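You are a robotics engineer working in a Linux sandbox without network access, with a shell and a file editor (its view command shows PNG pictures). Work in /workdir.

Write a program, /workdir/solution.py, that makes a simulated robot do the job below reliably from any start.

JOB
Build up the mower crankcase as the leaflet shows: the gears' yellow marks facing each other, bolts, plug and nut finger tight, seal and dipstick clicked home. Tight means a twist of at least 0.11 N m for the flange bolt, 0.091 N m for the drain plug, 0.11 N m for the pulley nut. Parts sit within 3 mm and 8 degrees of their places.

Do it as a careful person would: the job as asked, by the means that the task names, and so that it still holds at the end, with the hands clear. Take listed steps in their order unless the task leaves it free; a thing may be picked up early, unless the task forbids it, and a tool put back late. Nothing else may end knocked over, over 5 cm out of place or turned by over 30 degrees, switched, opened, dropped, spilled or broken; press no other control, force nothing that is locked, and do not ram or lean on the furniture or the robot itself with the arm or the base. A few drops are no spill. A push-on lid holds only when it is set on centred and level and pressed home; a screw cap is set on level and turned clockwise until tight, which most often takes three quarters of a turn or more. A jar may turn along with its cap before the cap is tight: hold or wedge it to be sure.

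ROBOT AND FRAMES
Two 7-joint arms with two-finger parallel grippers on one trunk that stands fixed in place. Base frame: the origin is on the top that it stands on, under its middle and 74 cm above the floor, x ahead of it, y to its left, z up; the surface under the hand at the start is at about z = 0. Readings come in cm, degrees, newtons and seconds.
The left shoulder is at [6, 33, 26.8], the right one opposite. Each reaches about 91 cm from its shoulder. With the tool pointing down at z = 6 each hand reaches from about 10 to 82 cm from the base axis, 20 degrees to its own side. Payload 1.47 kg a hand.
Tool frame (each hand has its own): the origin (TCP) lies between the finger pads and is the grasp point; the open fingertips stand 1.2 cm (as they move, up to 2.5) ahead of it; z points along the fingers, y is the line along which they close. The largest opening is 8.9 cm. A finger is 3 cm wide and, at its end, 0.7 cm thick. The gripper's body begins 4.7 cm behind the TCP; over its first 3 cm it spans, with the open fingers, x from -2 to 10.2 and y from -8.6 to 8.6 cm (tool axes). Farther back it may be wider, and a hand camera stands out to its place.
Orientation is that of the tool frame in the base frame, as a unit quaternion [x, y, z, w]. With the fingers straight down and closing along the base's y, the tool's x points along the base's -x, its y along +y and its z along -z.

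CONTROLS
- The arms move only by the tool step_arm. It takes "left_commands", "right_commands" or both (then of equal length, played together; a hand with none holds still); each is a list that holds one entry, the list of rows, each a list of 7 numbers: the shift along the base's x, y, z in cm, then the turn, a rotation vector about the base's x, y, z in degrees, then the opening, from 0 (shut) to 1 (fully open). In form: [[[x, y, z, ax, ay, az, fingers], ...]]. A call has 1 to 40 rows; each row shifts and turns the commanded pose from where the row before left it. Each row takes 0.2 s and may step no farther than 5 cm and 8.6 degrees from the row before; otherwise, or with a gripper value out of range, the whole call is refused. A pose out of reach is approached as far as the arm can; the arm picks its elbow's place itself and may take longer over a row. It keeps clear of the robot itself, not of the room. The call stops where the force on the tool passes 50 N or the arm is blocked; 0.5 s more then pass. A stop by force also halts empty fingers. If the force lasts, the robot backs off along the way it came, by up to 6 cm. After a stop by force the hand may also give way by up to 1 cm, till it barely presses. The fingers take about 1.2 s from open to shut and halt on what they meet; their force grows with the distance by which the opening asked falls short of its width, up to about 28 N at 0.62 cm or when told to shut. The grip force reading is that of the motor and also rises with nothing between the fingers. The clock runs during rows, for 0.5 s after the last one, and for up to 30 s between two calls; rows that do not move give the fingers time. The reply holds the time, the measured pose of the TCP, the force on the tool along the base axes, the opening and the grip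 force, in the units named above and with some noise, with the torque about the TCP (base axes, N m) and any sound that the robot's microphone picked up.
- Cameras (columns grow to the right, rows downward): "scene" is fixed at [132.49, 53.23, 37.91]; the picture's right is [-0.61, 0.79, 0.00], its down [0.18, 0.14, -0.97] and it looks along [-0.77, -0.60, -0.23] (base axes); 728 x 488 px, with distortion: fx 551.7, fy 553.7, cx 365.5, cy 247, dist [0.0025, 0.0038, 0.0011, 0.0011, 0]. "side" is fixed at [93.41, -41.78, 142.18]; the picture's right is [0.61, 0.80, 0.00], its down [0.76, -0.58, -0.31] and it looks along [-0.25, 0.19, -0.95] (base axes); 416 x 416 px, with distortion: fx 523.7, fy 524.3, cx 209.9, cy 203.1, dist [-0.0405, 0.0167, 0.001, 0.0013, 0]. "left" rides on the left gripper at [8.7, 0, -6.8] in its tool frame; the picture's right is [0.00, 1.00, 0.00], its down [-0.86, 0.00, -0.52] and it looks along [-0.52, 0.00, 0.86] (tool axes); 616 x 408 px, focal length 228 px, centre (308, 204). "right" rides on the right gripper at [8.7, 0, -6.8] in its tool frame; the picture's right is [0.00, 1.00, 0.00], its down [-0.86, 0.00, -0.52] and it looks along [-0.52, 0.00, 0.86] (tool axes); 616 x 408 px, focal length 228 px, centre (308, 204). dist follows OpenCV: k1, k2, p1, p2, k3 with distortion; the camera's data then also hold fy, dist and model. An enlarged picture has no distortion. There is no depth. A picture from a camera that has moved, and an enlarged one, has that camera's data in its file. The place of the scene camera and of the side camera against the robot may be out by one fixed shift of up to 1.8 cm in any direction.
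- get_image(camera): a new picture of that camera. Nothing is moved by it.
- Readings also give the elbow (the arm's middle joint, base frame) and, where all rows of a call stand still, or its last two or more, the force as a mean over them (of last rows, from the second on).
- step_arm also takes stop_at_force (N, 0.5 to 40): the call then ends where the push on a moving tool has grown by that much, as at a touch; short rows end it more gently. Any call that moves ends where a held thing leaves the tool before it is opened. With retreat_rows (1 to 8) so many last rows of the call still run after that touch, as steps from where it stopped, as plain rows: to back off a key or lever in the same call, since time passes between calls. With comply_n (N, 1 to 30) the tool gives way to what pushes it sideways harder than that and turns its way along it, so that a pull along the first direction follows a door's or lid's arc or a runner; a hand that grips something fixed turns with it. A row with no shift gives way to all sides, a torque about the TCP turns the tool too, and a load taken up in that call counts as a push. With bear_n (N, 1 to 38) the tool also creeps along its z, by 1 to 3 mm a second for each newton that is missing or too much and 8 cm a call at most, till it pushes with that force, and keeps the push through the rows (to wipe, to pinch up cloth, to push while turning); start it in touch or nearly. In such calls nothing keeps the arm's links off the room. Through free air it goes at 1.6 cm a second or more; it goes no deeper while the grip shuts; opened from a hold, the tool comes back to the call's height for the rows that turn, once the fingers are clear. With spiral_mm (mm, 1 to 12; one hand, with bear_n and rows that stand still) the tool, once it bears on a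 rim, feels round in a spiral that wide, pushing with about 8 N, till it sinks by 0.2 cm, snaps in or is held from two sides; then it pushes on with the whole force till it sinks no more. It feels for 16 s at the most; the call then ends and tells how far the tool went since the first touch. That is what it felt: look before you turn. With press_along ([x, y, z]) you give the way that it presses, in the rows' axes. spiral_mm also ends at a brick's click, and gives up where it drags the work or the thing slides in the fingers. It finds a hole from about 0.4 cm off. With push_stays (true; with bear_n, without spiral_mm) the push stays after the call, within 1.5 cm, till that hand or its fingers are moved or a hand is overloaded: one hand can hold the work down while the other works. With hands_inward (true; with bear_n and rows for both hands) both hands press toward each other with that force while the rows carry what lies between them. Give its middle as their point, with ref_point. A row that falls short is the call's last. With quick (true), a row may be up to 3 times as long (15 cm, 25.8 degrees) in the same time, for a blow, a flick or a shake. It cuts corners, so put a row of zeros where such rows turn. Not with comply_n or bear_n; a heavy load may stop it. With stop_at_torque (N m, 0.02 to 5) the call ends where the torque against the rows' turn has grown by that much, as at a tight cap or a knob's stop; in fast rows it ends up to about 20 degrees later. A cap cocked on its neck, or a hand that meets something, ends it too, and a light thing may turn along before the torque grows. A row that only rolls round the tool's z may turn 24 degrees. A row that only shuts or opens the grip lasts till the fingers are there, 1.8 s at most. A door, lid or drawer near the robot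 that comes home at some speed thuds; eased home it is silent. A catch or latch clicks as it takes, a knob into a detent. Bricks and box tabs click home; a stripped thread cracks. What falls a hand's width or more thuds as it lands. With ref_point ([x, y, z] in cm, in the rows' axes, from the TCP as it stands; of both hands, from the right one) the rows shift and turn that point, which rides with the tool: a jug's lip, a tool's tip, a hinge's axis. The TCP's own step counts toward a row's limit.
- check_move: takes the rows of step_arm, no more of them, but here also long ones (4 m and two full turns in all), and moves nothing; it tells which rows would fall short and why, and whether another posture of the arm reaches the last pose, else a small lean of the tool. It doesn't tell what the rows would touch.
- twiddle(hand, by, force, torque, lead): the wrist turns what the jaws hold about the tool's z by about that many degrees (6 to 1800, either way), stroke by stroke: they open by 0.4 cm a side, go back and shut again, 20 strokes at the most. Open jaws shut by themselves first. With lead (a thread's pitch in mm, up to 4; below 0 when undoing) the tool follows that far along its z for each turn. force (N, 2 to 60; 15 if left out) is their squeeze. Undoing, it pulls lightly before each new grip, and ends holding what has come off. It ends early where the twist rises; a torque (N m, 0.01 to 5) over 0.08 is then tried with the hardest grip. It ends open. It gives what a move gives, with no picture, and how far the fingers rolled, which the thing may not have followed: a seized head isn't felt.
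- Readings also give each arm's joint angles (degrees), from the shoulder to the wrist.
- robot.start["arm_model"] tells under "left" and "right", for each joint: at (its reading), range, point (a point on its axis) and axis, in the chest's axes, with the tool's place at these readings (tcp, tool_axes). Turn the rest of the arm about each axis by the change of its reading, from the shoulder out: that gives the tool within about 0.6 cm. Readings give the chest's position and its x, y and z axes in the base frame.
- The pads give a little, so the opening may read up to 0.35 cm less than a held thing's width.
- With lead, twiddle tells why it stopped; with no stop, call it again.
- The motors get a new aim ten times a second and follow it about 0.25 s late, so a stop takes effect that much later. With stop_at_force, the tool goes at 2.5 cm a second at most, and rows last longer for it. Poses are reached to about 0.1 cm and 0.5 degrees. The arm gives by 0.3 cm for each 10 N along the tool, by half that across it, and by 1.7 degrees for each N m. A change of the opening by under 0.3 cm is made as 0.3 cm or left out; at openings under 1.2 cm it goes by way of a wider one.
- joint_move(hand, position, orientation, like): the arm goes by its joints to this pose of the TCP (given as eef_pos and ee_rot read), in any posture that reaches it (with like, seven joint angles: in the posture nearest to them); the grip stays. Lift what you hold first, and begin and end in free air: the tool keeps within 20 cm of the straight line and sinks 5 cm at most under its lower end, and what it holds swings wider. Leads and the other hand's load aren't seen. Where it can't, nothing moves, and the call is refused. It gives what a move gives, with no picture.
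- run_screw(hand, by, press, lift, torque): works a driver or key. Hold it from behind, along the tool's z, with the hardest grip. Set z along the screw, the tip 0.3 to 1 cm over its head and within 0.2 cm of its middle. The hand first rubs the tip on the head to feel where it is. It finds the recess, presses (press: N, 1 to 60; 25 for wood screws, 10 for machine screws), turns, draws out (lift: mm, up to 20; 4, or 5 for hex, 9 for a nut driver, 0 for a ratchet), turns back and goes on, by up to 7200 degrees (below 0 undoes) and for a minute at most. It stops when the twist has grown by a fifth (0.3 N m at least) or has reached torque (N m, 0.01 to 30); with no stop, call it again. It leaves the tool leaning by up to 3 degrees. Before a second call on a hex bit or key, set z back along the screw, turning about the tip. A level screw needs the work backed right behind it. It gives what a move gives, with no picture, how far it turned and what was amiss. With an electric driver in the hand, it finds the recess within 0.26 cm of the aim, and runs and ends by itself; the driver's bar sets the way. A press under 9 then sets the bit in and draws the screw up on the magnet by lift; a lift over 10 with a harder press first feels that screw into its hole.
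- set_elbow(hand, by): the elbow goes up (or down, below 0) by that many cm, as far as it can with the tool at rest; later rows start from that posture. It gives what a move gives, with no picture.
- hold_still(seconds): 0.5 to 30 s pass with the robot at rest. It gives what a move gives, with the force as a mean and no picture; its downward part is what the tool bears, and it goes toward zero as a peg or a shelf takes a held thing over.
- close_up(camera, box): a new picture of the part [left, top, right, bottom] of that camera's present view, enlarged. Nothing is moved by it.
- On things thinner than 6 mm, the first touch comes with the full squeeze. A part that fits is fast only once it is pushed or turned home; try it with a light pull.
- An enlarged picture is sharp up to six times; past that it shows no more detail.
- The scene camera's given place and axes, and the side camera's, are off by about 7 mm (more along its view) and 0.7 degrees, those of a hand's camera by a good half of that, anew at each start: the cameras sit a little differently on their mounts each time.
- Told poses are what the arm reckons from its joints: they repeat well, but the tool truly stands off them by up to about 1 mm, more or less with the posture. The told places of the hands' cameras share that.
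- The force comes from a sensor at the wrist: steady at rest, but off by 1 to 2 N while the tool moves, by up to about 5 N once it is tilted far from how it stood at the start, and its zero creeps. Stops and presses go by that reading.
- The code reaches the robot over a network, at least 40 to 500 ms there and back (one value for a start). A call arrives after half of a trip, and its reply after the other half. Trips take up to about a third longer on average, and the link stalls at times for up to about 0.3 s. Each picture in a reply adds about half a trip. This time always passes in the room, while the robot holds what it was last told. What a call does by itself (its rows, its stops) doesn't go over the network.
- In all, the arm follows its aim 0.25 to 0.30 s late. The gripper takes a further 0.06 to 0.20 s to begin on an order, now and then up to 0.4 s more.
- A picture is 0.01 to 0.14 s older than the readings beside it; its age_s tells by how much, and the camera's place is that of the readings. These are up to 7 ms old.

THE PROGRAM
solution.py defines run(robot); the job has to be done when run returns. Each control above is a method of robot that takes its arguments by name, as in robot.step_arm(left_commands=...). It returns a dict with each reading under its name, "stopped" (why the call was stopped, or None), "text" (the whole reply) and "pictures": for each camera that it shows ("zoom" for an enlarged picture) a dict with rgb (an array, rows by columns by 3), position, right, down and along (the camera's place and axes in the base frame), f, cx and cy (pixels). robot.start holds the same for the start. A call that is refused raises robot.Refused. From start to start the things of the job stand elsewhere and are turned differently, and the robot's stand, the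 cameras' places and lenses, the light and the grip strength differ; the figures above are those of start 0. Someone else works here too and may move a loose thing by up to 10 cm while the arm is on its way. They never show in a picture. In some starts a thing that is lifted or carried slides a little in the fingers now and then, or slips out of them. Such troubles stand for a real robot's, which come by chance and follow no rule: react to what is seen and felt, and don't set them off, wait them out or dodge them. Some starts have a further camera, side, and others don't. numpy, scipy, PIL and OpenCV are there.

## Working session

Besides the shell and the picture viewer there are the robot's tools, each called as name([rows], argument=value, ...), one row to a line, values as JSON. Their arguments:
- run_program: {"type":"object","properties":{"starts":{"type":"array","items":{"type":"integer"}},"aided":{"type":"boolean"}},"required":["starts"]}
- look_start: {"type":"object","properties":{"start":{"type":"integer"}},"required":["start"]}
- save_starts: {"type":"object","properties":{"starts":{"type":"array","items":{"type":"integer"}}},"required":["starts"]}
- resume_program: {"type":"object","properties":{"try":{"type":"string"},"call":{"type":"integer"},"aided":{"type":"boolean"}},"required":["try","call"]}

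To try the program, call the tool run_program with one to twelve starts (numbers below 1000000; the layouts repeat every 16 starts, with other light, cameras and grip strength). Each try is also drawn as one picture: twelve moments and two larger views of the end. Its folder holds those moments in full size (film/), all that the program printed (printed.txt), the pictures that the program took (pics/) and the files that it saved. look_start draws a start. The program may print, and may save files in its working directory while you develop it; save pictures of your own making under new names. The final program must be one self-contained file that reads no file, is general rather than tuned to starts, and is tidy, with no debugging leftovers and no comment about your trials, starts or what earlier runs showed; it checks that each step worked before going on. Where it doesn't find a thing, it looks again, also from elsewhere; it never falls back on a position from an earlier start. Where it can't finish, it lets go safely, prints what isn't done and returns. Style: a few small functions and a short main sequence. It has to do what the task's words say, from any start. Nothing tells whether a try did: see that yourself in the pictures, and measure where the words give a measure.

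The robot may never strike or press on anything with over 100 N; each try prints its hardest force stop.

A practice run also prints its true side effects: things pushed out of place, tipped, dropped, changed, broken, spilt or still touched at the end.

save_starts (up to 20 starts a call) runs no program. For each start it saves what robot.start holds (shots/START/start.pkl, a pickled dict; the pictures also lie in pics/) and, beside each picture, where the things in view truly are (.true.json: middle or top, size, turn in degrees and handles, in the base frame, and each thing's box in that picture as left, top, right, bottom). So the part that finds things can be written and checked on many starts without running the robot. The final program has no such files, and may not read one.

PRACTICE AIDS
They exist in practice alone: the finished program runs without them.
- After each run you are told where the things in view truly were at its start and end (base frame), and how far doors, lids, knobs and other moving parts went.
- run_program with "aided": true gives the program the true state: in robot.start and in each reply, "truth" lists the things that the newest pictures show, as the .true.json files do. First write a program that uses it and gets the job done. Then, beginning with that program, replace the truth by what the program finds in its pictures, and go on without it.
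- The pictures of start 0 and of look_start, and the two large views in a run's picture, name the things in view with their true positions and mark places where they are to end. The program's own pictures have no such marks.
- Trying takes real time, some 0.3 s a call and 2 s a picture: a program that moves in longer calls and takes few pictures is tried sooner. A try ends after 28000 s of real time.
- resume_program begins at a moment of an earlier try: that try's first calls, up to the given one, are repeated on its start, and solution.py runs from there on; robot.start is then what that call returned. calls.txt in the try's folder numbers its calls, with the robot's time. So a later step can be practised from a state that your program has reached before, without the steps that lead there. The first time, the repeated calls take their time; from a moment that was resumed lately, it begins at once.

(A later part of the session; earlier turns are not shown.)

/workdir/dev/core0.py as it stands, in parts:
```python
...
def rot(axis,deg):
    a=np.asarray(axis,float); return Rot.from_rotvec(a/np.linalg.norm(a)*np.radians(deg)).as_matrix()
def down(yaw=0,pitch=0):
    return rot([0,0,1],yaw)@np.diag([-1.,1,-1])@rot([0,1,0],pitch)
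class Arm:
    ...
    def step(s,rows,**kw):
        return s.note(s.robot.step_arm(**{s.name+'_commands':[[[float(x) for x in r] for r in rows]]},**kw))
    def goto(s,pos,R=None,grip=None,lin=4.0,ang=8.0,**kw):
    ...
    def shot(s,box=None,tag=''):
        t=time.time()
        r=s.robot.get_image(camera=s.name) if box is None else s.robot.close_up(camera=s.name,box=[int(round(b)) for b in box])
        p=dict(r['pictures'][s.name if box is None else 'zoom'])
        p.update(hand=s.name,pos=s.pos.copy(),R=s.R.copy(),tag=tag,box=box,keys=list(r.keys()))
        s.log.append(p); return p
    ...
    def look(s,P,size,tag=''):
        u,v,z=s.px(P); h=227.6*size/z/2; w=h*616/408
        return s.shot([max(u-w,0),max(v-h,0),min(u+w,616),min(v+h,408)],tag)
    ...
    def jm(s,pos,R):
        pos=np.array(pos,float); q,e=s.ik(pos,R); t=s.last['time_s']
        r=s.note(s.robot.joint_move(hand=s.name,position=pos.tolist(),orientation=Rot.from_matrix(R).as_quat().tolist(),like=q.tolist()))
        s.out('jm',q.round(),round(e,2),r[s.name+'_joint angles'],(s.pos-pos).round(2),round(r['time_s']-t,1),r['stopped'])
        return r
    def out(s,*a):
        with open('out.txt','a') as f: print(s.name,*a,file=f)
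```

```bash
cd /workdir && ls -R dev && cat dev/core0.py && cat dev/e4.py && cat runs/006_start0/out.txt && ls runs/006_start0/pics
```

```text
dev:
core0.py
e1.py
e2.py
e3.py
e4.py
mont.py
util.py
import numpy as np, cv2, pickle, time
from scipy.spatial.transform import Rotation as Rot
def rot(axis,deg):
    a=np.asarray(axis,float); return Rot.from_rotvec(a/np.linalg.norm(a)*np.radians(deg)).as_matrix()
def down(yaw=0,pitch=0):
    return rot([0,0,1],yaw)@np.diag([-1.,1,-1])@rot([0,1,0],pitch)
class Arm:
    def __init__(s,robot,name,log):
        s.robot,s.name,s.log=robot,name,log; s.grip=1.0; s.note(robot.start)
    def note(s,r):
        s.last=r; s.pos=np.array(r[s.name+'_eef_pos']); s.R=Rot.from_quat(r[s.name+'_ee_rot']).as_matrix(); return r
    def step(s,rows,**kw):
        return s.note(s.robot.step_arm(**{s.name+'_commands':[[[float(x) for x in r] for r in rows]]},**kw))
    def goto(s,pos,R=None,grip=None,lin=4.0,ang=8.0,**kw):
        R=s.R if R is None else R
        if grip is not None: s.grip=grip
        d=np.asarray(pos,float)-s.pos; w=np.degrees(Rot.from_matrix(R@s.R.T).as_rotvec())
        n=int(max(1,np.ceil(np.linalg.norm(d)/lin),np.ceil(np.linalg.norm(w)/ang)))
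        row=[*(d/n),*(w/n),s.grip]
        rows=[row]*n+[[0,0,0,0,0,0,s.grip]]*3
        while rows:
            r=s.step(rows[:40],**kw); rows=rows[40:]
            if r['stopped']: print('STOP',r['stopped']); break
        return r
    def shot(s,box=None,tag=''):
        t=time.time()
        r=s.robot.get_image(camera=s.name) if box is None else s.robot.close_up(camera=s.name,box=[int(round(b)) for b in box])
        p=dict(r['pictures'][s.name if box is None else 'zoom'])
        p.update(hand=s.name,pos=s.pos.copy(),R=s.R.copy(),tag=tag,box=box,keys=list(r.keys()))
        s.log.append(p); return p
    def px(s,P):
        q=s.R.T@(np.asarray(P,float)-s.pos)-np.array([8.7,0,-6.8])
        x,y,z=q[1],q@[-0.857,0,-0.516],q@[-0.516,0,0.857]
        return 308+227.6*x/z,204+227.6*y/z,z
    def look(s,P,size,tag=''):
        u,v,z=s.px(P); h=227.6*size/z/2; w=h*616/408
        return s.shot([max(u-w,0),max(v-h,0),min(u+w,616),min(v+h,408)],tag)
    def region(s,pts,tag=''):
        uv=np.array([s.px(p)[:2] for p in pts]); lo,hi=uv.min(0),uv.max(0)
        return s.shot([max(lo[0],0),max(lo[1],0),min(hi[0],616),min(hi[1],408)],tag)
    def fk(s,q):
        m=s.robot.start['arm_model'][s.name]; R=np.eye(3); t=np.array(s.robot.start['chest position'],float); pts=[]; axes=[]
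        for a,p,d in zip(np.array(m['axis']),np.array(m['point']),np.asarray(q)-m['at']):
            pts.append(R@p+t); axes.append(R@a); r=rot(a,d); t=t+R@(p-r@p); R=R@r
        return R@m['tcp']+t,R@np.array(m['tool_axes']).T,np.array(pts),np.array(axes)
    def ik(s,pos,R):
        sg=1 if s.name=='left' else -1
        q=np.array([-sg*np.degrees(np.arctan2(pos[1]-sg*33,pos[0]-6)),10,0,95,0,75,0.])
        for i in range(60):
            p,Q,pts,axes=s.fk(q)
            e=np.r_[pos-p,20*Rot.from_matrix(R@Q.T).as_rotvec()]
            if np.abs(e).max()<.02: break
            J=np.vstack([np.cross(axes,p-pts).T,20*axes.T]); J[:,2]=0
            d=np.degrees(J.T@np.linalg.solve(J@J.T+np.eye(6),e)); q+=d/max(1,np.abs(d).max()/25)
        q[6]=(q[6]+180)%360-180
        return q,np.abs(e).max()
    def jm(s,pos,R):
        pos=np.array(pos,float); q,e=s.ik(pos,R); t=s.last['time_s']
        r=s.note(s.robot.joint_move(hand=s.name,position=pos.tolist(),orientation=Rot.from_matrix(R).as_quat().tolist(),like=q.tolist()))
        s.out('jm',q.round(),round(e,2),r[s.name+'_joint angles'],(s.pos-pos).round(2),round(r['time_s']-t,1),r['stopped'])
        return r
    def out(s,*a):
        with open('out.txt','a') as f: print(s.name,*a,file=f)
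def run(robot):
    log=[]
    L,R=Arm(robot,'left',log),Arm(robot,'right',log)
    R.jm([42,-45,30],down(-150))
    r=L.jm([49,-10,24],down(180)); L.out(r['text'])
    def probe(A,tag):
        r=A.note(robot.hold_still(seconds=.5)); A.out(tag,r['time_s'],A.pos,r[A.name+'_ee_rot'],r[A.name+'_ft_force'])
    for i in range(3): probe(L,'hold')
    for d in ([.05,0,0],[.05,0,0],[0,.03,0],[0,.03,0],[0,0,-.05],[-.1,-.06,.05],[0,0,-3],[0,0,3]):
        r=L.step([[*d,0,0,0,1]]); L.out('step',d,r['time_s'],L.pos); probe(L,' hold'); probe(L,' hold')
    for g in (.5,.2,.1,.05,0,.15,1):
        r=L.step([[0,0,0,0,0,0,g]]); L.out('grip',g,r['time_s'],r['left_finger_gap'],r['left_gripper_force'])
    # crankshaft from the side
    for yaw in (90,270,180):
        d=rot([0,0,1],yaw)@[1,0,0]
        L.jm(np.array([49,-11.5,21])-d*6,down(yaw)); L.look([49,-11.5,10],13,'shaft')
    # gripper seen by the other hand
    Rl=rot([1,0,0],-45)@down(90); Rr=rot([1,0,0],45)@down(-90)
    L.jm([50,15,28],down(90)); R.jm([50,-12,26],down(90-360,20))
    for yaw in (90,180):
        L.jm([50,10,22],down(yaw))
        for g in (1,.45,.12):
            L.grip=g; L.step([[0,0,0,0,0,0,g]]); R.look(L.pos+[0,0,3],22,'grip'); log[-1].update(other=(L.pos,L.R,L.last['left_finger_gap']))
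    R.look(L.pos+[0,0,-1],7,'grip'); log[-1].update(other=(L.pos,L.R,L.last['left_finger_gap']))
    L.jm([50,10,22],down(270)); R.look(L.pos+[0,0,3],22,'grip'); log[-1].update(other=(L.pos,L.R,L.last['left_finger_gap']))
    R.look(L.pos+[0,0,-1],7,'grip'); log[-1].update(other=(L.pos,L.R,L.last['left_finger_gap']))
    # hands close together
    P=np.array([52,0,24.]); Rl=rot([1,0,0],-45)@down(270); Rr=rot([1,0,0],45)@down(90)
    R.jm(P-Rr[:,2]*10,Rr); L.jm(P-Rl[:,2]*2.0+Rr[:,2]*1.8,Rl); R.grip=.3
    for d in (6,4,3,2.5):
        r=R.goto(P-Rr[:,2]*d,Rr,stop_at_force=5); R.out('near',d,R.pos-(P-Rr[:,2]*d),r['stopped'],r['right_ft_force'])
    R.out(r['text'])
    R.shot(tag='ho'); L.shot(tag='ho'); robot.close_up(camera='scene',box=[250,50,550,250])
    pickle.dump(log,open('log.pkl','wb'))
right jm [-18. -19.   0. 125.  -0.  75. -48.] 0.01 [-18.8, -19.4, 0.2, 124.6, 0.2, 74.8, -48.5] [-0.03 -0.03  0.01] 2.6 None
left jm [45. 27.  0. 78. -0. 74. 45.] 0.0 [43.3, 27.5, 2.3, 78.0, -0.9, 74.7, 45.5] [-0.02  0.   -0.02] 7.4 None
left time_s: 7.4
left_eef_pos: [48.98, -10.0, 23.98]
left_ee_rot: [1.0, 0.0, -0.003, 0.0]
left_ft_force: [-0.1, 0.1, -0.2]
left_ft_torque: [-0.01, 0.0, 0.01]
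left_finger_gap: 8.88
left_gripper_force: 0.0
left_joint angles: [43.3, 27.5, 2.3, 78.0, -0.9, 74.7, 45.5]
left_elbow: [19.08, 20.39, 50.4]
right_eef_pos: [41.96, -45.01, 30.03]
right_ee_rot: [0.966, 0.259, 0.001, 0.0]
right_ft_force: [0.0, 0.0, 0.1]
right_ft_torque: [0.01, 0.01, 0.0]
right_finger_gap: 8.88
right_gripper_force: 0.1
right_joint angles: [-18.7, -19.5, 0.2, 124.6, 0.2, 74.8, -48.6]
right_elbow: [1.39, -31.42, 56.19]
chest position: [0.0, -0.0, 26.79]
chest axes: [[1.0, 0.0, 0.0], [0.0, 1.0, 0.0], [0.0, 0.0, 1.0]]
left hold 8.6 [ 48.97 -10.01  23.97] [1.0, -0.001, -0.003, 0.0] [-0.1, 0.1, 0.1]
left hold 9.7 [ 48.97 -10.01  23.97] [1.0, -0.001, -0.003, 0.0] [-0.2, 0.0, 0.0]
left hold 10.9 [ 48.97 -10.01  23.97] [1.0, -0.001, -0.003, 0.0] [-0.1, 0.0, 0.0]
left step [0.05, 0, 0] 11.9 [ 48.97 -10.01  23.97]
left  hold 13.2 [ 48.97 -10.01  23.97] [1.0, -0.001, -0.003, 0.0] [-0.1, 0.0, -0.1]
left  hold 14.3 [ 48.97 -10.01  23.97] [1.0, -0.001, -0.003, 0.0] [-0.1, 0.0, 0.1]
left step [0.05, 0, 0] 15.3 [ 49.14 -10.03  23.98]
left  hold 16.5 [ 49.13 -10.04  23.98] [1.0, -0.001, -0.003, 0.0] [-0.2, 0.0, -0.1]
left  hold 17.7 [ 49.13 -10.04  23.98] [1.0, -0.001, -0.003, 0.0] [-0.1, -0.2, -0.1]
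left step [0, 0.03, 0] 18.6 [ 49.13 -10.04  23.98]
left  hold 19.8 [ 49.13 -10.04  23.98] [1.0, -0.001, -0.003, 0.0] [-0.2, 0.0, -0.2]
left  hold 21.1 [ 49.13 -10.04  23.98] [1.0, -0.001, -0.003, 0.0] [-0.2, 0.0, -0.1]
left step [0, 0.03, 0] 22.0 [49.08 -9.95 23.97]
left  hold 23.3 [49.08 -9.95 23.97] [1.0, -0.001, -0.003, 0.0] [-0.1, -0.2, -0.1]
left  hold 24.5 [49.08 -9.95 23.97] [1.0, -0.001, -0.003, 0.0] [-0.1, -0.1, 0.0]
left step [0, 0, -0.05] 25.5 [49.08 -9.95 23.97]
left  hold 26.7 [49.08 -9.95 23.97] [1.0, -0.001, -0.003, 0.0] [0.0, -0.2, 0.0]
left  hold 27.9 [49.08 -9.95 23.97] [1.0, -0.001, -0.003, 0.0] [-0.1, -0.2, -0.2]
left step [-0.1, -0.06, 0.05] 28.9 [48.98 -9.99 23.94]
left  hold 30.1 [48.99 -9.98 23.95] [1.0, -0.001, -0.003, 0.0] [-0.1, 0.1, -0.1]
left  hold 31.3 [48.99 -9.98 23.95] [1.0, -0.001, -0.003, 0.0] [-0.2, -0.1, 0.0]
left step [0, 0, -3] 32.4 [48.96 -9.97 20.97]
left  hold 33.7 [48.97 -9.99 21.02] [1.0, -0.001, -0.003, 0.0] [-0.1, 0.0, 0.0]
left  hold 34.9 [48.97 -9.99 21.01] [1.0, -0.001, -0.003, 0.0] [-0.2, -0.1, -0.1]
left step [0, 0, 3] 36.0 [ 49.   -10.03  24.02]
left  hold 37.2 [ 49.   -10.02  23.99] [1.0, -0.001, -0.003, 0.0] [-0.2, -0.2, 0.1]
left  hold 38.4 [ 49.   -10.02  24.  ] [1.0, -0.001, -0.003, 0.0] [-0.1, -0.1, 0.0]
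left grip 0.5 40.0 4.46 0.0
left grip 0.2 41.4 1.72 0.3
left grip 0.1 42.5 0.89 0.1
left grip 0.05 43.9 0.43 0.1
left grip 0 45.0 0.0 22.7
left grip 0.15 46.4 1.29 0.0
left grip 1 48.5 8.88 0.1
left jm [ 50.  42.   0.  59.  -0.  78. -40.] 0.0 [48.1, 42.5, 2.6, 58.9, -1.7, 78.8, -39.7] [ 0.02  0.03 -0.01] 2.7 None
left jm [ 42.  21.   0.  92.   0.  67. 132.] 0.01 [43.4, 21.2, -1.8, 92.3, 0.6, 66.2, 131.5] [-0.02  0.02  0.02] 4.6 None
left jm [42. 42.  0. 60. -0. 78. 42.] 0.0 [41.8, 42.1, 0.8, 59.6, -0.6, 78.4, 42.2] [0.02 0.   0.01] 3.0 None
left jm [ 22.  -1.   0. 109.  -0.  72. -68.] 0.0 [20.3, -0.5, 2.1, 109.0, -0.1, 71.5, -67.6] [-0.03 -0.02 -0.02] 3.4 None
right jm [ 34.  11.   0.  98. -17.  83. 127.] 0.01 [31.6, 10.7, 2.2, 98.4, -17.2, 82.8, 127.5] [-0.04  0.01 -0.04] 64.0 None
left jm [ 28.   6.   0. 112.  -0.  63. -62.] 0.0 [22.9, 5.7, 4.9, 111.5, -0.7, 63.0, -61.8] [0.04 0.01 0.  ] 5.5 None
000_left.json
000_left.png
000_right.json
000_right.png
000_scene.json
000_scene.png
000_side.json
000_side.png
046_zoom.json
046_zoom.png
049_zoom.json
049_zoom.png
051_zoom.json
051_zoom.png
```

View /workdir/start0/pics/000_side.png

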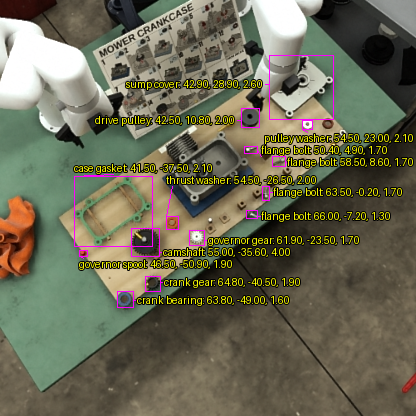

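```bash
cd /workdir && python3 dev/mont.py /tmp/m.png 2 1.3 runs/006_start0/pics/046_zoom.png runs/006_start0/pics/049_zoom.png runs/006_start0/pics/051_zoom.png && cat dev/mont.py dev/util.py && cat runs/006_start0/pics/046_zoom.json && python3 -c "
import pickle
s=pickle.load(open('shots/0/start.pkl','rb'))
print(s.keys()); print(s['arm_model']); print(s['text'][:3000])
"
```

```text
import sys, cv2, numpy as np
def montage(ims, cols, out, scale=1.0, labels=None):
    ims=[cv2.imread(i) if isinstance(i,str) else i for i in ims]
    ims=[cv2.resize(i,None,fx=scale,fy=scale,interpolation=cv2.INTER_AREA if scale<1 else cv2.INTER_CUBIC) for i in ims]
    h=max(i.shape[0] for i in ims); w=max(i.shape[1] for i in ims)
    rows=(len(ims)+cols-1)//cols
    M=np.zeros((rows*h,cols*w,3),np.uint8)
    for k,i in enumerate(ims):
        if i.ndim==2: i=cv2.cvtColor(i,cv2.COLOR_GRAY2BGR)
        M[k//cols*h:k//cols*h+i.shape[0],k%cols*w:k%cols*w+i.shape[1]]=i
        if labels: cv2.putText(M,str(labels[k]),(k%cols*w+4,k//cols*h+16),0,0.55,(0,255,255),2)
    cv2.imwrite(out,M)
if __name__=='__main__':
    out,cols,scale=sys.argv[1],int(sys.argv[2]),float(sys.argv[3])
    fs=sys.argv[4:]
    montage(fs,cols,out,scale,[f.split('/')[-1][:-4] for f in fs])
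import numpy as np, cv2, pickle, json, sys
from scipy.spatial.transform import Rotation as Rot
from mont import montage
np.set_printoptions(precision=3,suppress=True,linewidth=160)
def rect(p,x0,x1,y0,y1,z,ppc):
    X,Y=np.meshgrid(np.arange(x0,x1,1/ppc),np.arange(y0,y1,1/ppc),indexing='ij')
    P=np.stack([X,Y,X*0+z],-1)-p['position']
    d=P@p['along']; u=p['cx']+p['f']*(P@p['right'])/d; v=p['cy']+p['f']*(P@p['down'])/d
    return cv2.remap(np.ascontiguousarray(p['rgb'][...,::-1]),u.astype('f4'),v.astype('f4'),cv2.INTER_CUBIC)
{"position": [49.17, -26.19, 27.82], "right": [-1.0, -0.0009, 0.0028], "down": [0.0007, 0.8548, 0.519], "along": [-0.0029, 0.519, -0.8548], "f": 714.3, "cx": 308.0, "cy": 97.3, "age_s": 0.043}dict_keys(['stopped', 'text', 'time_s', 'left_eef_pos', 'left_ee_rot', 'left_ft_force', 'left_ft_torque', 'left_finger_gap', 'left_gripper_force', 'left_joint angles', 'left_elbow', 'right_eef_pos', 'right_ee_rot', 'right_ft_force', 'right_ft_torque', 'right_finger_gap', 'right_gripper_force', 'right_joint angles', 'right_elbow', 'chest position', 'chest axes', 'pictures', 'arm_model'])
{'left': {'at': [5.51, 5.98, 23.97, 99.62, -2.5, 74.88, -149.93], 'range': [[-175.0, 175.0], [-116.0, 118.0], [-175.0, 175.0], [-3.0, 181.0], [-175.0, 175.0], [-95.0, 178.0], [-175.0, 175.0]], 'point': [[6.0, 33.0, 0.0], [6.0, 33.0, 0.0], [9.04, 32.71, 29.14], [13.58, 30.13, 28.64], [44.13, 12.86, 27.21], [44.13, 12.86, 27.21], [50.72, 9.06, 17.52]], 'axis': [[0.0, 0.0, -1.0], [0.0961, 0.9954, 0.0], [-0.1037, 0.01, -0.9946], [0.49, 0.8707, -0.0423], [-0.836, 0.4831, 0.2601], [0.5003, 0.8658, -0.0003], [-0.0005, 0.0006, 1.0]], 'slides': [False, False, False, False, False, False, False], 'tcp': [50.72, 9.05, 2.54], 'tool_axes': [[-1.0, -0.0009, -0.0005], [-0.0009, 1.0, -0.0006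], [0.0005, -0.0006, -1.0]]}, 'right': {'at': [70.85, -55.97, -38.31, 129.7, -31.23, 98.25, -137.93], 'range': [[-175.0, 175.0], [-116.0, 118.0], [-175.0, 175.0], [-3.0, 181.0], [-175.0, 175.0], [-95.0, 178.0], [-175.0, 175.0]], 'point': [[6.0, -33.0, 0.0], [6.0, -33.0, 0.0], [-1.96, -55.94, 16.4], [1.87, -54.83, 19.82], [29.03, -35.75, 31.26], [29.03, -35.75, 31.26], [34.67, -30.65, 21.56]], 'axis': [[0.0, 0.0, 1.0], [-0.9447, 0.328, 0.0], [-0.2718, -0.7829, 0.5597], [-0.6275, 0.5851, 0.5137], [0.735, 0.6628, 0.1428], [-0.6698, 0.7426, 0.0007], [-0.0009, 0.0001, -1.0]], 'slides': [False, False, False, False, False, False, False], 'tcp': [34.65, -30.65, 6.58], 'tool_axes': [[-1.0, 0.0003, 0.0009], [0.0003, 1.0, 0.0001], [-0.0009, 0.0001, -1.0]]}}
time_s: 0.0
left_eef_pos: [50.74, 9.08, 29.33]
left_ee_rot: [-0.001, 1.0, 0.0, 0.0]
left_ft_force: [0.0, 0.0, 0.0]
left_ft_torque: [0.0, 0.0, 0.0]
left_finger_gap: 8.88
left_gripper_force: 0.0
left_joint angles: [5.5, 6.0, 24.0, 99.6, -2.5, 74.9, -149.9]
left_elbow: [13.61, 30.11, 55.39]
right_eef_pos: [34.64, -30.65, 33.38]
right_ee_rot: [0.0, 1.0, 0.0, -0.001]
right_ft_force: [0.0, 0.0, 0.0]
right_ft_torque: [0.0, 0.0, 0.0]
right_finger_gap: 8.88
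right_gripper_force: 0.0
right_joint angles: [70.9, -56.0, -38.3, 129.7, -31.2, 98.2, -137.9]
right_elbow: [1.9, -54.78, 46.61]
chest position: [0.0, -0.0, 26.79]
chest axes: [[1.0, 0.0004, 0.0], [-0.0004, 1.0, 0.0], [0.0, 0.0, 1.0]]
```

View /tmp/m.png

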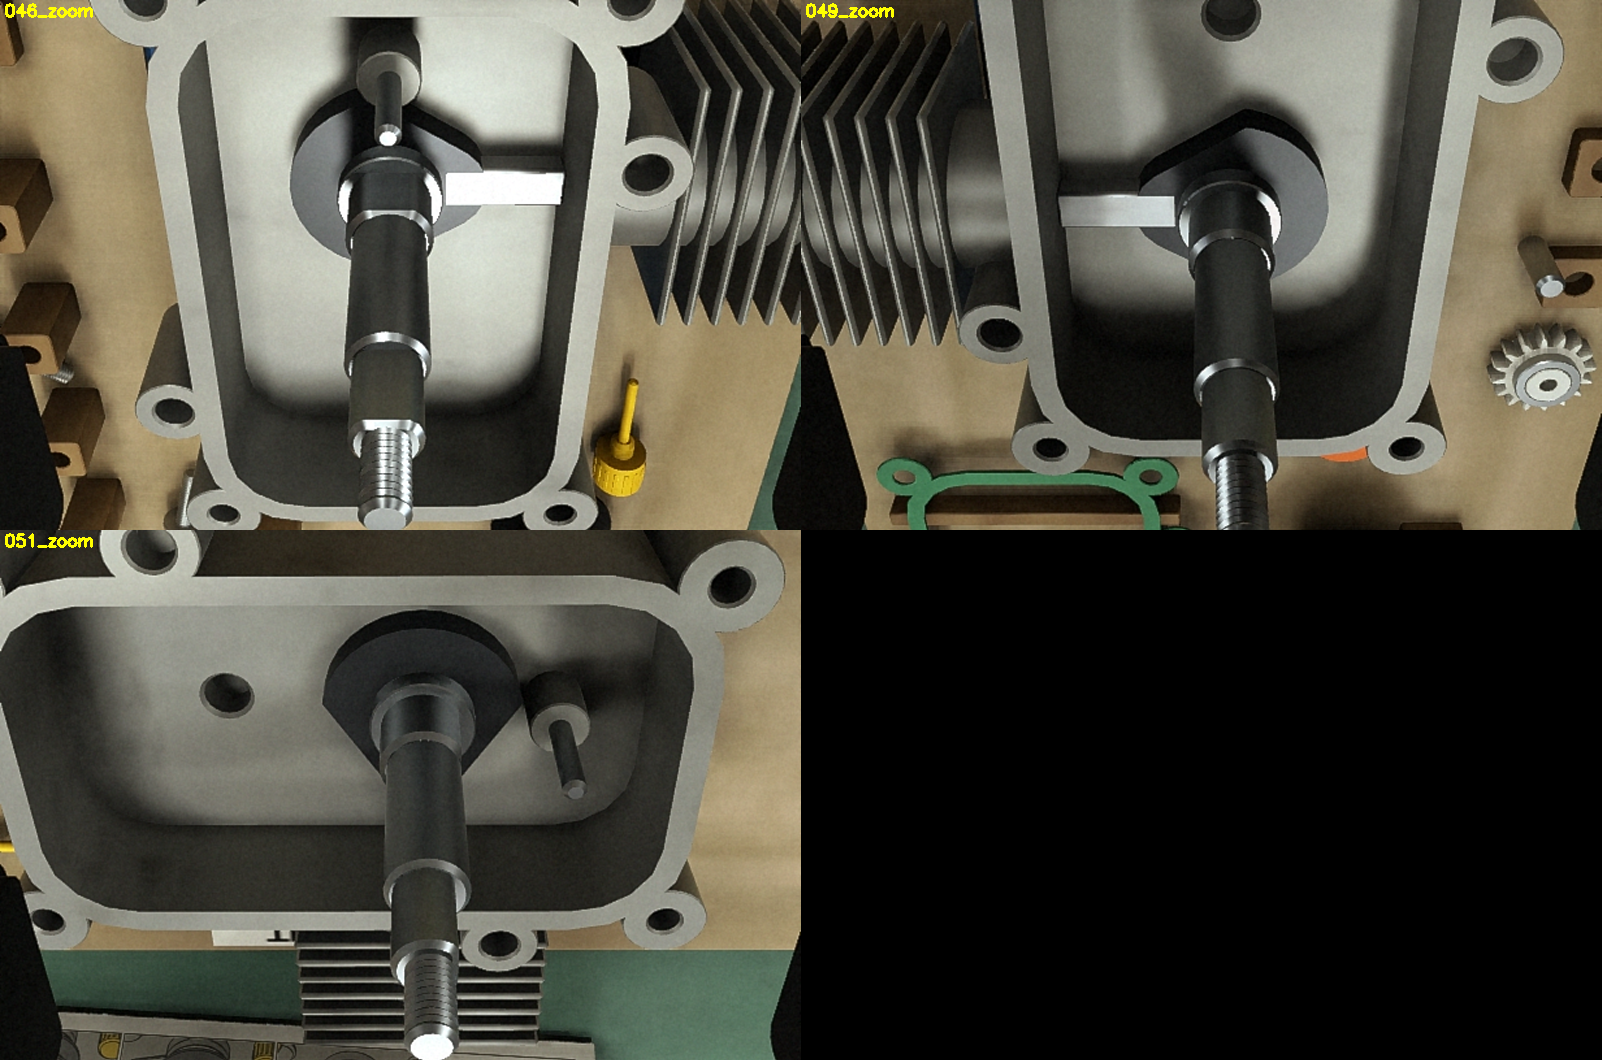

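```bash
cd /workdir && cat > dev/e5.py <<'EOF'
def aim(eye,target,yaw):
    # tool pose whose camera sits at eye and looks at target
    a=np.asarray(target,float)-eye; a/=np.linalg.norm(a)
    r=np.cross(a,[0,0,1.]); r/=np.linalg.norm(r); d=np.cross(a,r)
    C=np.stack([r,d,a],1); M=np.array([[0,1,0],[-.857,0,-.516],[-.516,0,.857]]).T
    R=C@M.T
    return eye-R@[8.7,0,-6.8],R
def run(robot):
    log=[]
    L,R=Arm(robot,'left',log),Arm(robot,'right',log)
    def view(tag,dz,size):
        try:
            R.look(L.pos+[0,0,dz],size,tag); log[-1].update(other=(L.pos,L.R,L.last['left_finger_gap']))
        except Exception as e: R.out('fail',e)
    L.jm([52,15,30],down(90))
    # right hand level, looking to +y; tool x up => camera on top, tilted so that the camera looks level
    p,Q=aim(np.array([52,-20.,31]),[52,2,30],0)
    R.jm([45,-35,30],down(-90))
    Q=down(-270+360,0)
    try: R.jm(*aim(np.array([52,-20.,33]),[52,2,28],0))
    except Exception as e: R.out('fail',e)
    for yaw in (90,180,270):
        L.jm([52,2,28],down(yaw))
        for g in ((1,.45,.12) if yaw!=180 else (1,.12)):
            L.grip=g; L.step([[0,0,0,0,0,0,g]]); view('grip',4,24); 
            view('tip',0.5,12)
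    pickle.dump(log,open('log.pkl','wb'))
    R.jm([50,-30,30],down(-90))
    P=np.array([52,0,24.]); Rl=rot([1,0,0],-45)@down(270); Rr=rot([1,0,0],45)@down(-270)
    L.grip=.3; L.step([[0,0,0,0,0,0,.3]])
    R.jm(P-Rr[:,2]*10,Rr); L.jm(P-Rl[:,2]*2.0+Rr[:,2]*1.8,Rl); R.grip=.3
    for d in (6,4,3,2.5,2):
        r=R.goto(P-Rr[:,2]*d,Rr,stop_at_force=5); R.out('near',d,R.pos-(P-Rr[:,2]*d),r['stopped'],r['right_ft_force'])
    R.out(r['text'])
    R.shot(tag='ho'); L.shot(tag='ho'); robot.close_up(camera='scene',box=[250,50,550,250])
    pickle.dump(log,open('log.pkl','wb'))
EOF
cat dev/core0.py dev/e5.py > solution.py
```

```text
(no output)
```

run_program(starts=[0])

```text
start 0: the program ran to its end; ended at 57 s after 42 calls; force stops 0; side effects: none; picture: runs/007_start0/film.png
truly, at the start (base frame, cm): crank gear middle [64.8, -40.5, 1.9], turned -107.0 degrees; camshaft middle [55.0, -35.6, 4.0], turned 12.0 degrees; governor gear middle [61.9, -23.5, 1.7], turned 67.0 degrees; governor spool middle [46.5, -50.9, 1.9], turned 157.0 degrees; thrust washer middle [54.5, -26.5, 2.0], turned 90.0 degrees; crank bearing middle [63.8, -49.0, 1.6], turned 28.0 degrees; dowel pin middle [60.6, -17.8, 2.2], turned -38.0 degrees; dowel pin middle [66.4, -29.0, 1.2], turned -76.0 degrees; case gasket middle [41.5, -37.5, 2.1], turned 90.0 degrees; sump cover middle [42.9, 28.9, 2.6], turned -85.0 degrees; drive pulley middle [42.5, 10.8, 2.0], turned -102.0 degrees; pulley washer middle [54.5, 23.0, 2.1], turned 90.0 degrees; flange bolt middle [66.0, -7.2, 1.3], turned 35.0 degrees; flange bolt middle [63.5, -0.2, 1.7], turned 92.0 degrees; flange bolt middle [50.4, 4.9, 1.7], turned 30.0 degrees; flange bolt middle [58.5, 8.6, 1.7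], turned -57.0 degrees
truly, at the end (base frame, cm): crank gear middle [64.8, -40.5, 1.9], turned -107.0 degrees; camshaft middle [55.0, -35.6, 4.0], turned 12.0 degrees; governor gear middle [61.9, -23.5, 1.7], turned 67.0 degrees; governor spool middle [46.5, -50.9, 1.9], turned 157.0 degrees; thrust washer middle [54.5, -26.5, 2.0], turned 90.0 degrees; crank bearing middle [63.8, -49.0, 1.6], turned 28.0 degrees; dowel pin middle [60.6, -17.8, 2.2], turned -38.0 degrees; dowel pin middle [66.4, -29.0, 1.2], turned -76.0 degrees; case gasket middle [41.5, -37.5, 2.1], turned 90.0 degrees; sump cover middle [42.9, 28.9, 2.6], turned -85.0 degrees; drive pulley middle [42.5, 10.8, 2.0], turned -102.0 degrees; pulley washer middle [54.5, 23.0, 2.1], turned 90.0 degrees; flange bolt middle [66.0, -7.2, 1.3], turned 35.0 degrees; flange bolt middle [63.5, -0.2, 1.7], turned 92.0 degrees; flange bolt middle [50.4, 4.9, 1.7], turned 30.0 degrees; flange bolt middle [58.5, 8.6, 1.7], turned -57.0 degrees
```

```bash
cd /workdir && cat runs/007_start0/out.txt | cut -c1-200; ls runs/007_start0/pics; python3 dev/mont.py /tmp/m.png 4 0.75 $(ls runs/007_start0/pics/*.png | grep -v 000_)
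```

```text
left jm [ 21.   3.   0. 102.  -0.  75. -69.] 0.02 [4.6, 3.0, 17.2, 101.7, -1.0, 75.5, -67.8] [ 0.01  0.1  -0.03] 2.5 None
right jm [ -3. -17.   0. 123.  -0.  75. -93.] 0.0 [-2.6, -17.1, -0.2, 122.5, -0.1, 74.7, -92.9] [-0.02  0.01  0.01] 4.8 None
right jm [  -4.   27.    0.  123.   96.  108. -147.] 0.0 [-5.8, 26.5, 1.5, 122.5, 95.3, 107.1, -147.4] [-0.03  0.   -0.03] 2.9 None
left jm [ 34.  15.   0.  89.  -0.  76. -56.] 0.01 [33.2, 15.2, 0.8, 89.3, -0.1, 75.6, -56.0] [0.   0.11 0.  ] 7.5 None
left jm [34. 15.  0. 89.  0. 76. 34.] 0.01 [35.7, 15.2, -2.1, 89.3, 0.7, 75.5, 33.5] [ 0.    0.   -0.03] 3.3 None
left jm [ 34.  15.   0.  89.  -0.  76. 124.] 0.0 [34.0, 15.1, 0.0, 89.4, 0.0, 75.3, 124.3] [ 0.   -0.02 -0.05] 3.3 None
right jm [  4.  -7.   0. 113.  -0.  74. -86.] 0.0 [5.8, -7.3, -1.7, 113.0, -0.4, 74.4, -85.9] [0.   0.01 0.02] 30.5 None
right jm [ 14.  -0.   0. 114.  50.  64.  81.] 0.0 [7.6, -0.4, 6.0, 114.3, 49.9, 63.9, 81.4] [-0.05  0.03  0.04] 5.7 None
left jm [ 20.   6.   0. 118.  56.  54.  76.] 0.0 [18.2, 6.1, 1.9, 117.7, 55.6, 53.4, 76.2] [ 0.    0.03 -0.03] 6.4 None
right near 6 [ 0.05        0.00264069 -0.03264069] None [0.7, 0.1, 0.8]
right near 4 [ 0.         -0.03157288 -0.00842712] None [0.3, -0.1, 0.9]
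right near 3 [-0.05        0.04132034 -0.01132034] None [0.6, 0.0, 0.7]
right near 2.5 [ 0.03       -0.04223305  0.01223305] None [0.3, 0.0, 0.5]
right near 2 [ 0.01       -0.05578644  0.07578644] None [-0.4, -2.5, 2.1]
right time_s: 56.0
left_eef_pos: [52.03, 2.77, 24.09]
left_ee_rot: [0.654, 0.653, -0.27, 0.271]
left_ft_force: [0.7, 2.4, -1.3]
left_mean force: [0.67, 2.11, -1.18]
left_ft_torque: [0.07, -0.05, 0.01]
left_finger_gap: 2.64
left_gripper_force: 0.0
left_joint angles: [18.2, 6.0, 1.9, 117.7, 55.4, 53.4, 76.3]
left_elbow: [13.8, 30.19, 55.4]
right_eef_pos: [52.01, -1.47, 25.49]
right_ee_rot: [-0.653, 0.654, 0.269, 0.271]
right_ft_force: [-0.4, -2.5, 2.1]
right_mean force: [-0.36, -2.09, 2.09]
right_ft_torque: [-0.06, 0.1, 0.08]
right_finger_gap: 2.71
right_gripper_force: 0.1
right_joint angles: [11.9, 5.7, 10.0, 116.3, 53.8, 52.6, 79.6]
right_elbow: [13.71, -30.4, 55.4]
right joints allow a turn about the tool's z of: [90.0, -250.0]
chest position: [0.0, -0.0, 26.79]
chest axes: [[1.0, 0.0, 0.0], [0.0, 1.0, 0.0], [0.0, 0.0, 1.0]]
000_left.json
000_left.png
000_right.json
000_right.png
000_scene.json
000_scene.png
000_side.json
000_side.png
007_zoom.json
007_zoom.png
008_zoom.json
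008_zoom.png
011_zoom.json
011_zoom.png
012_zoom.json
012_zoom.png
014_zoom.json
014_zoom.png
015_zoom.json
015_zoom.png
019_zoom.json
019_zoom.png
020_zoom.json
020_zoom.png
022_zoom.json
022_zoom.png
024_zoom.json
024_zoom.png
028_zoom.json
028_zoom.png
029_zoom.json
029_zoom.png
031_zoom.json
031_zoom.png
032_zoom.json
032_zoom.png
034_zoom.json
034_zoom.png
035_zoom.json
035_zoom.png
049_right.json
049_right.png
050_left.json
050_left.png
051_zoom.json
051_zoom.png
```

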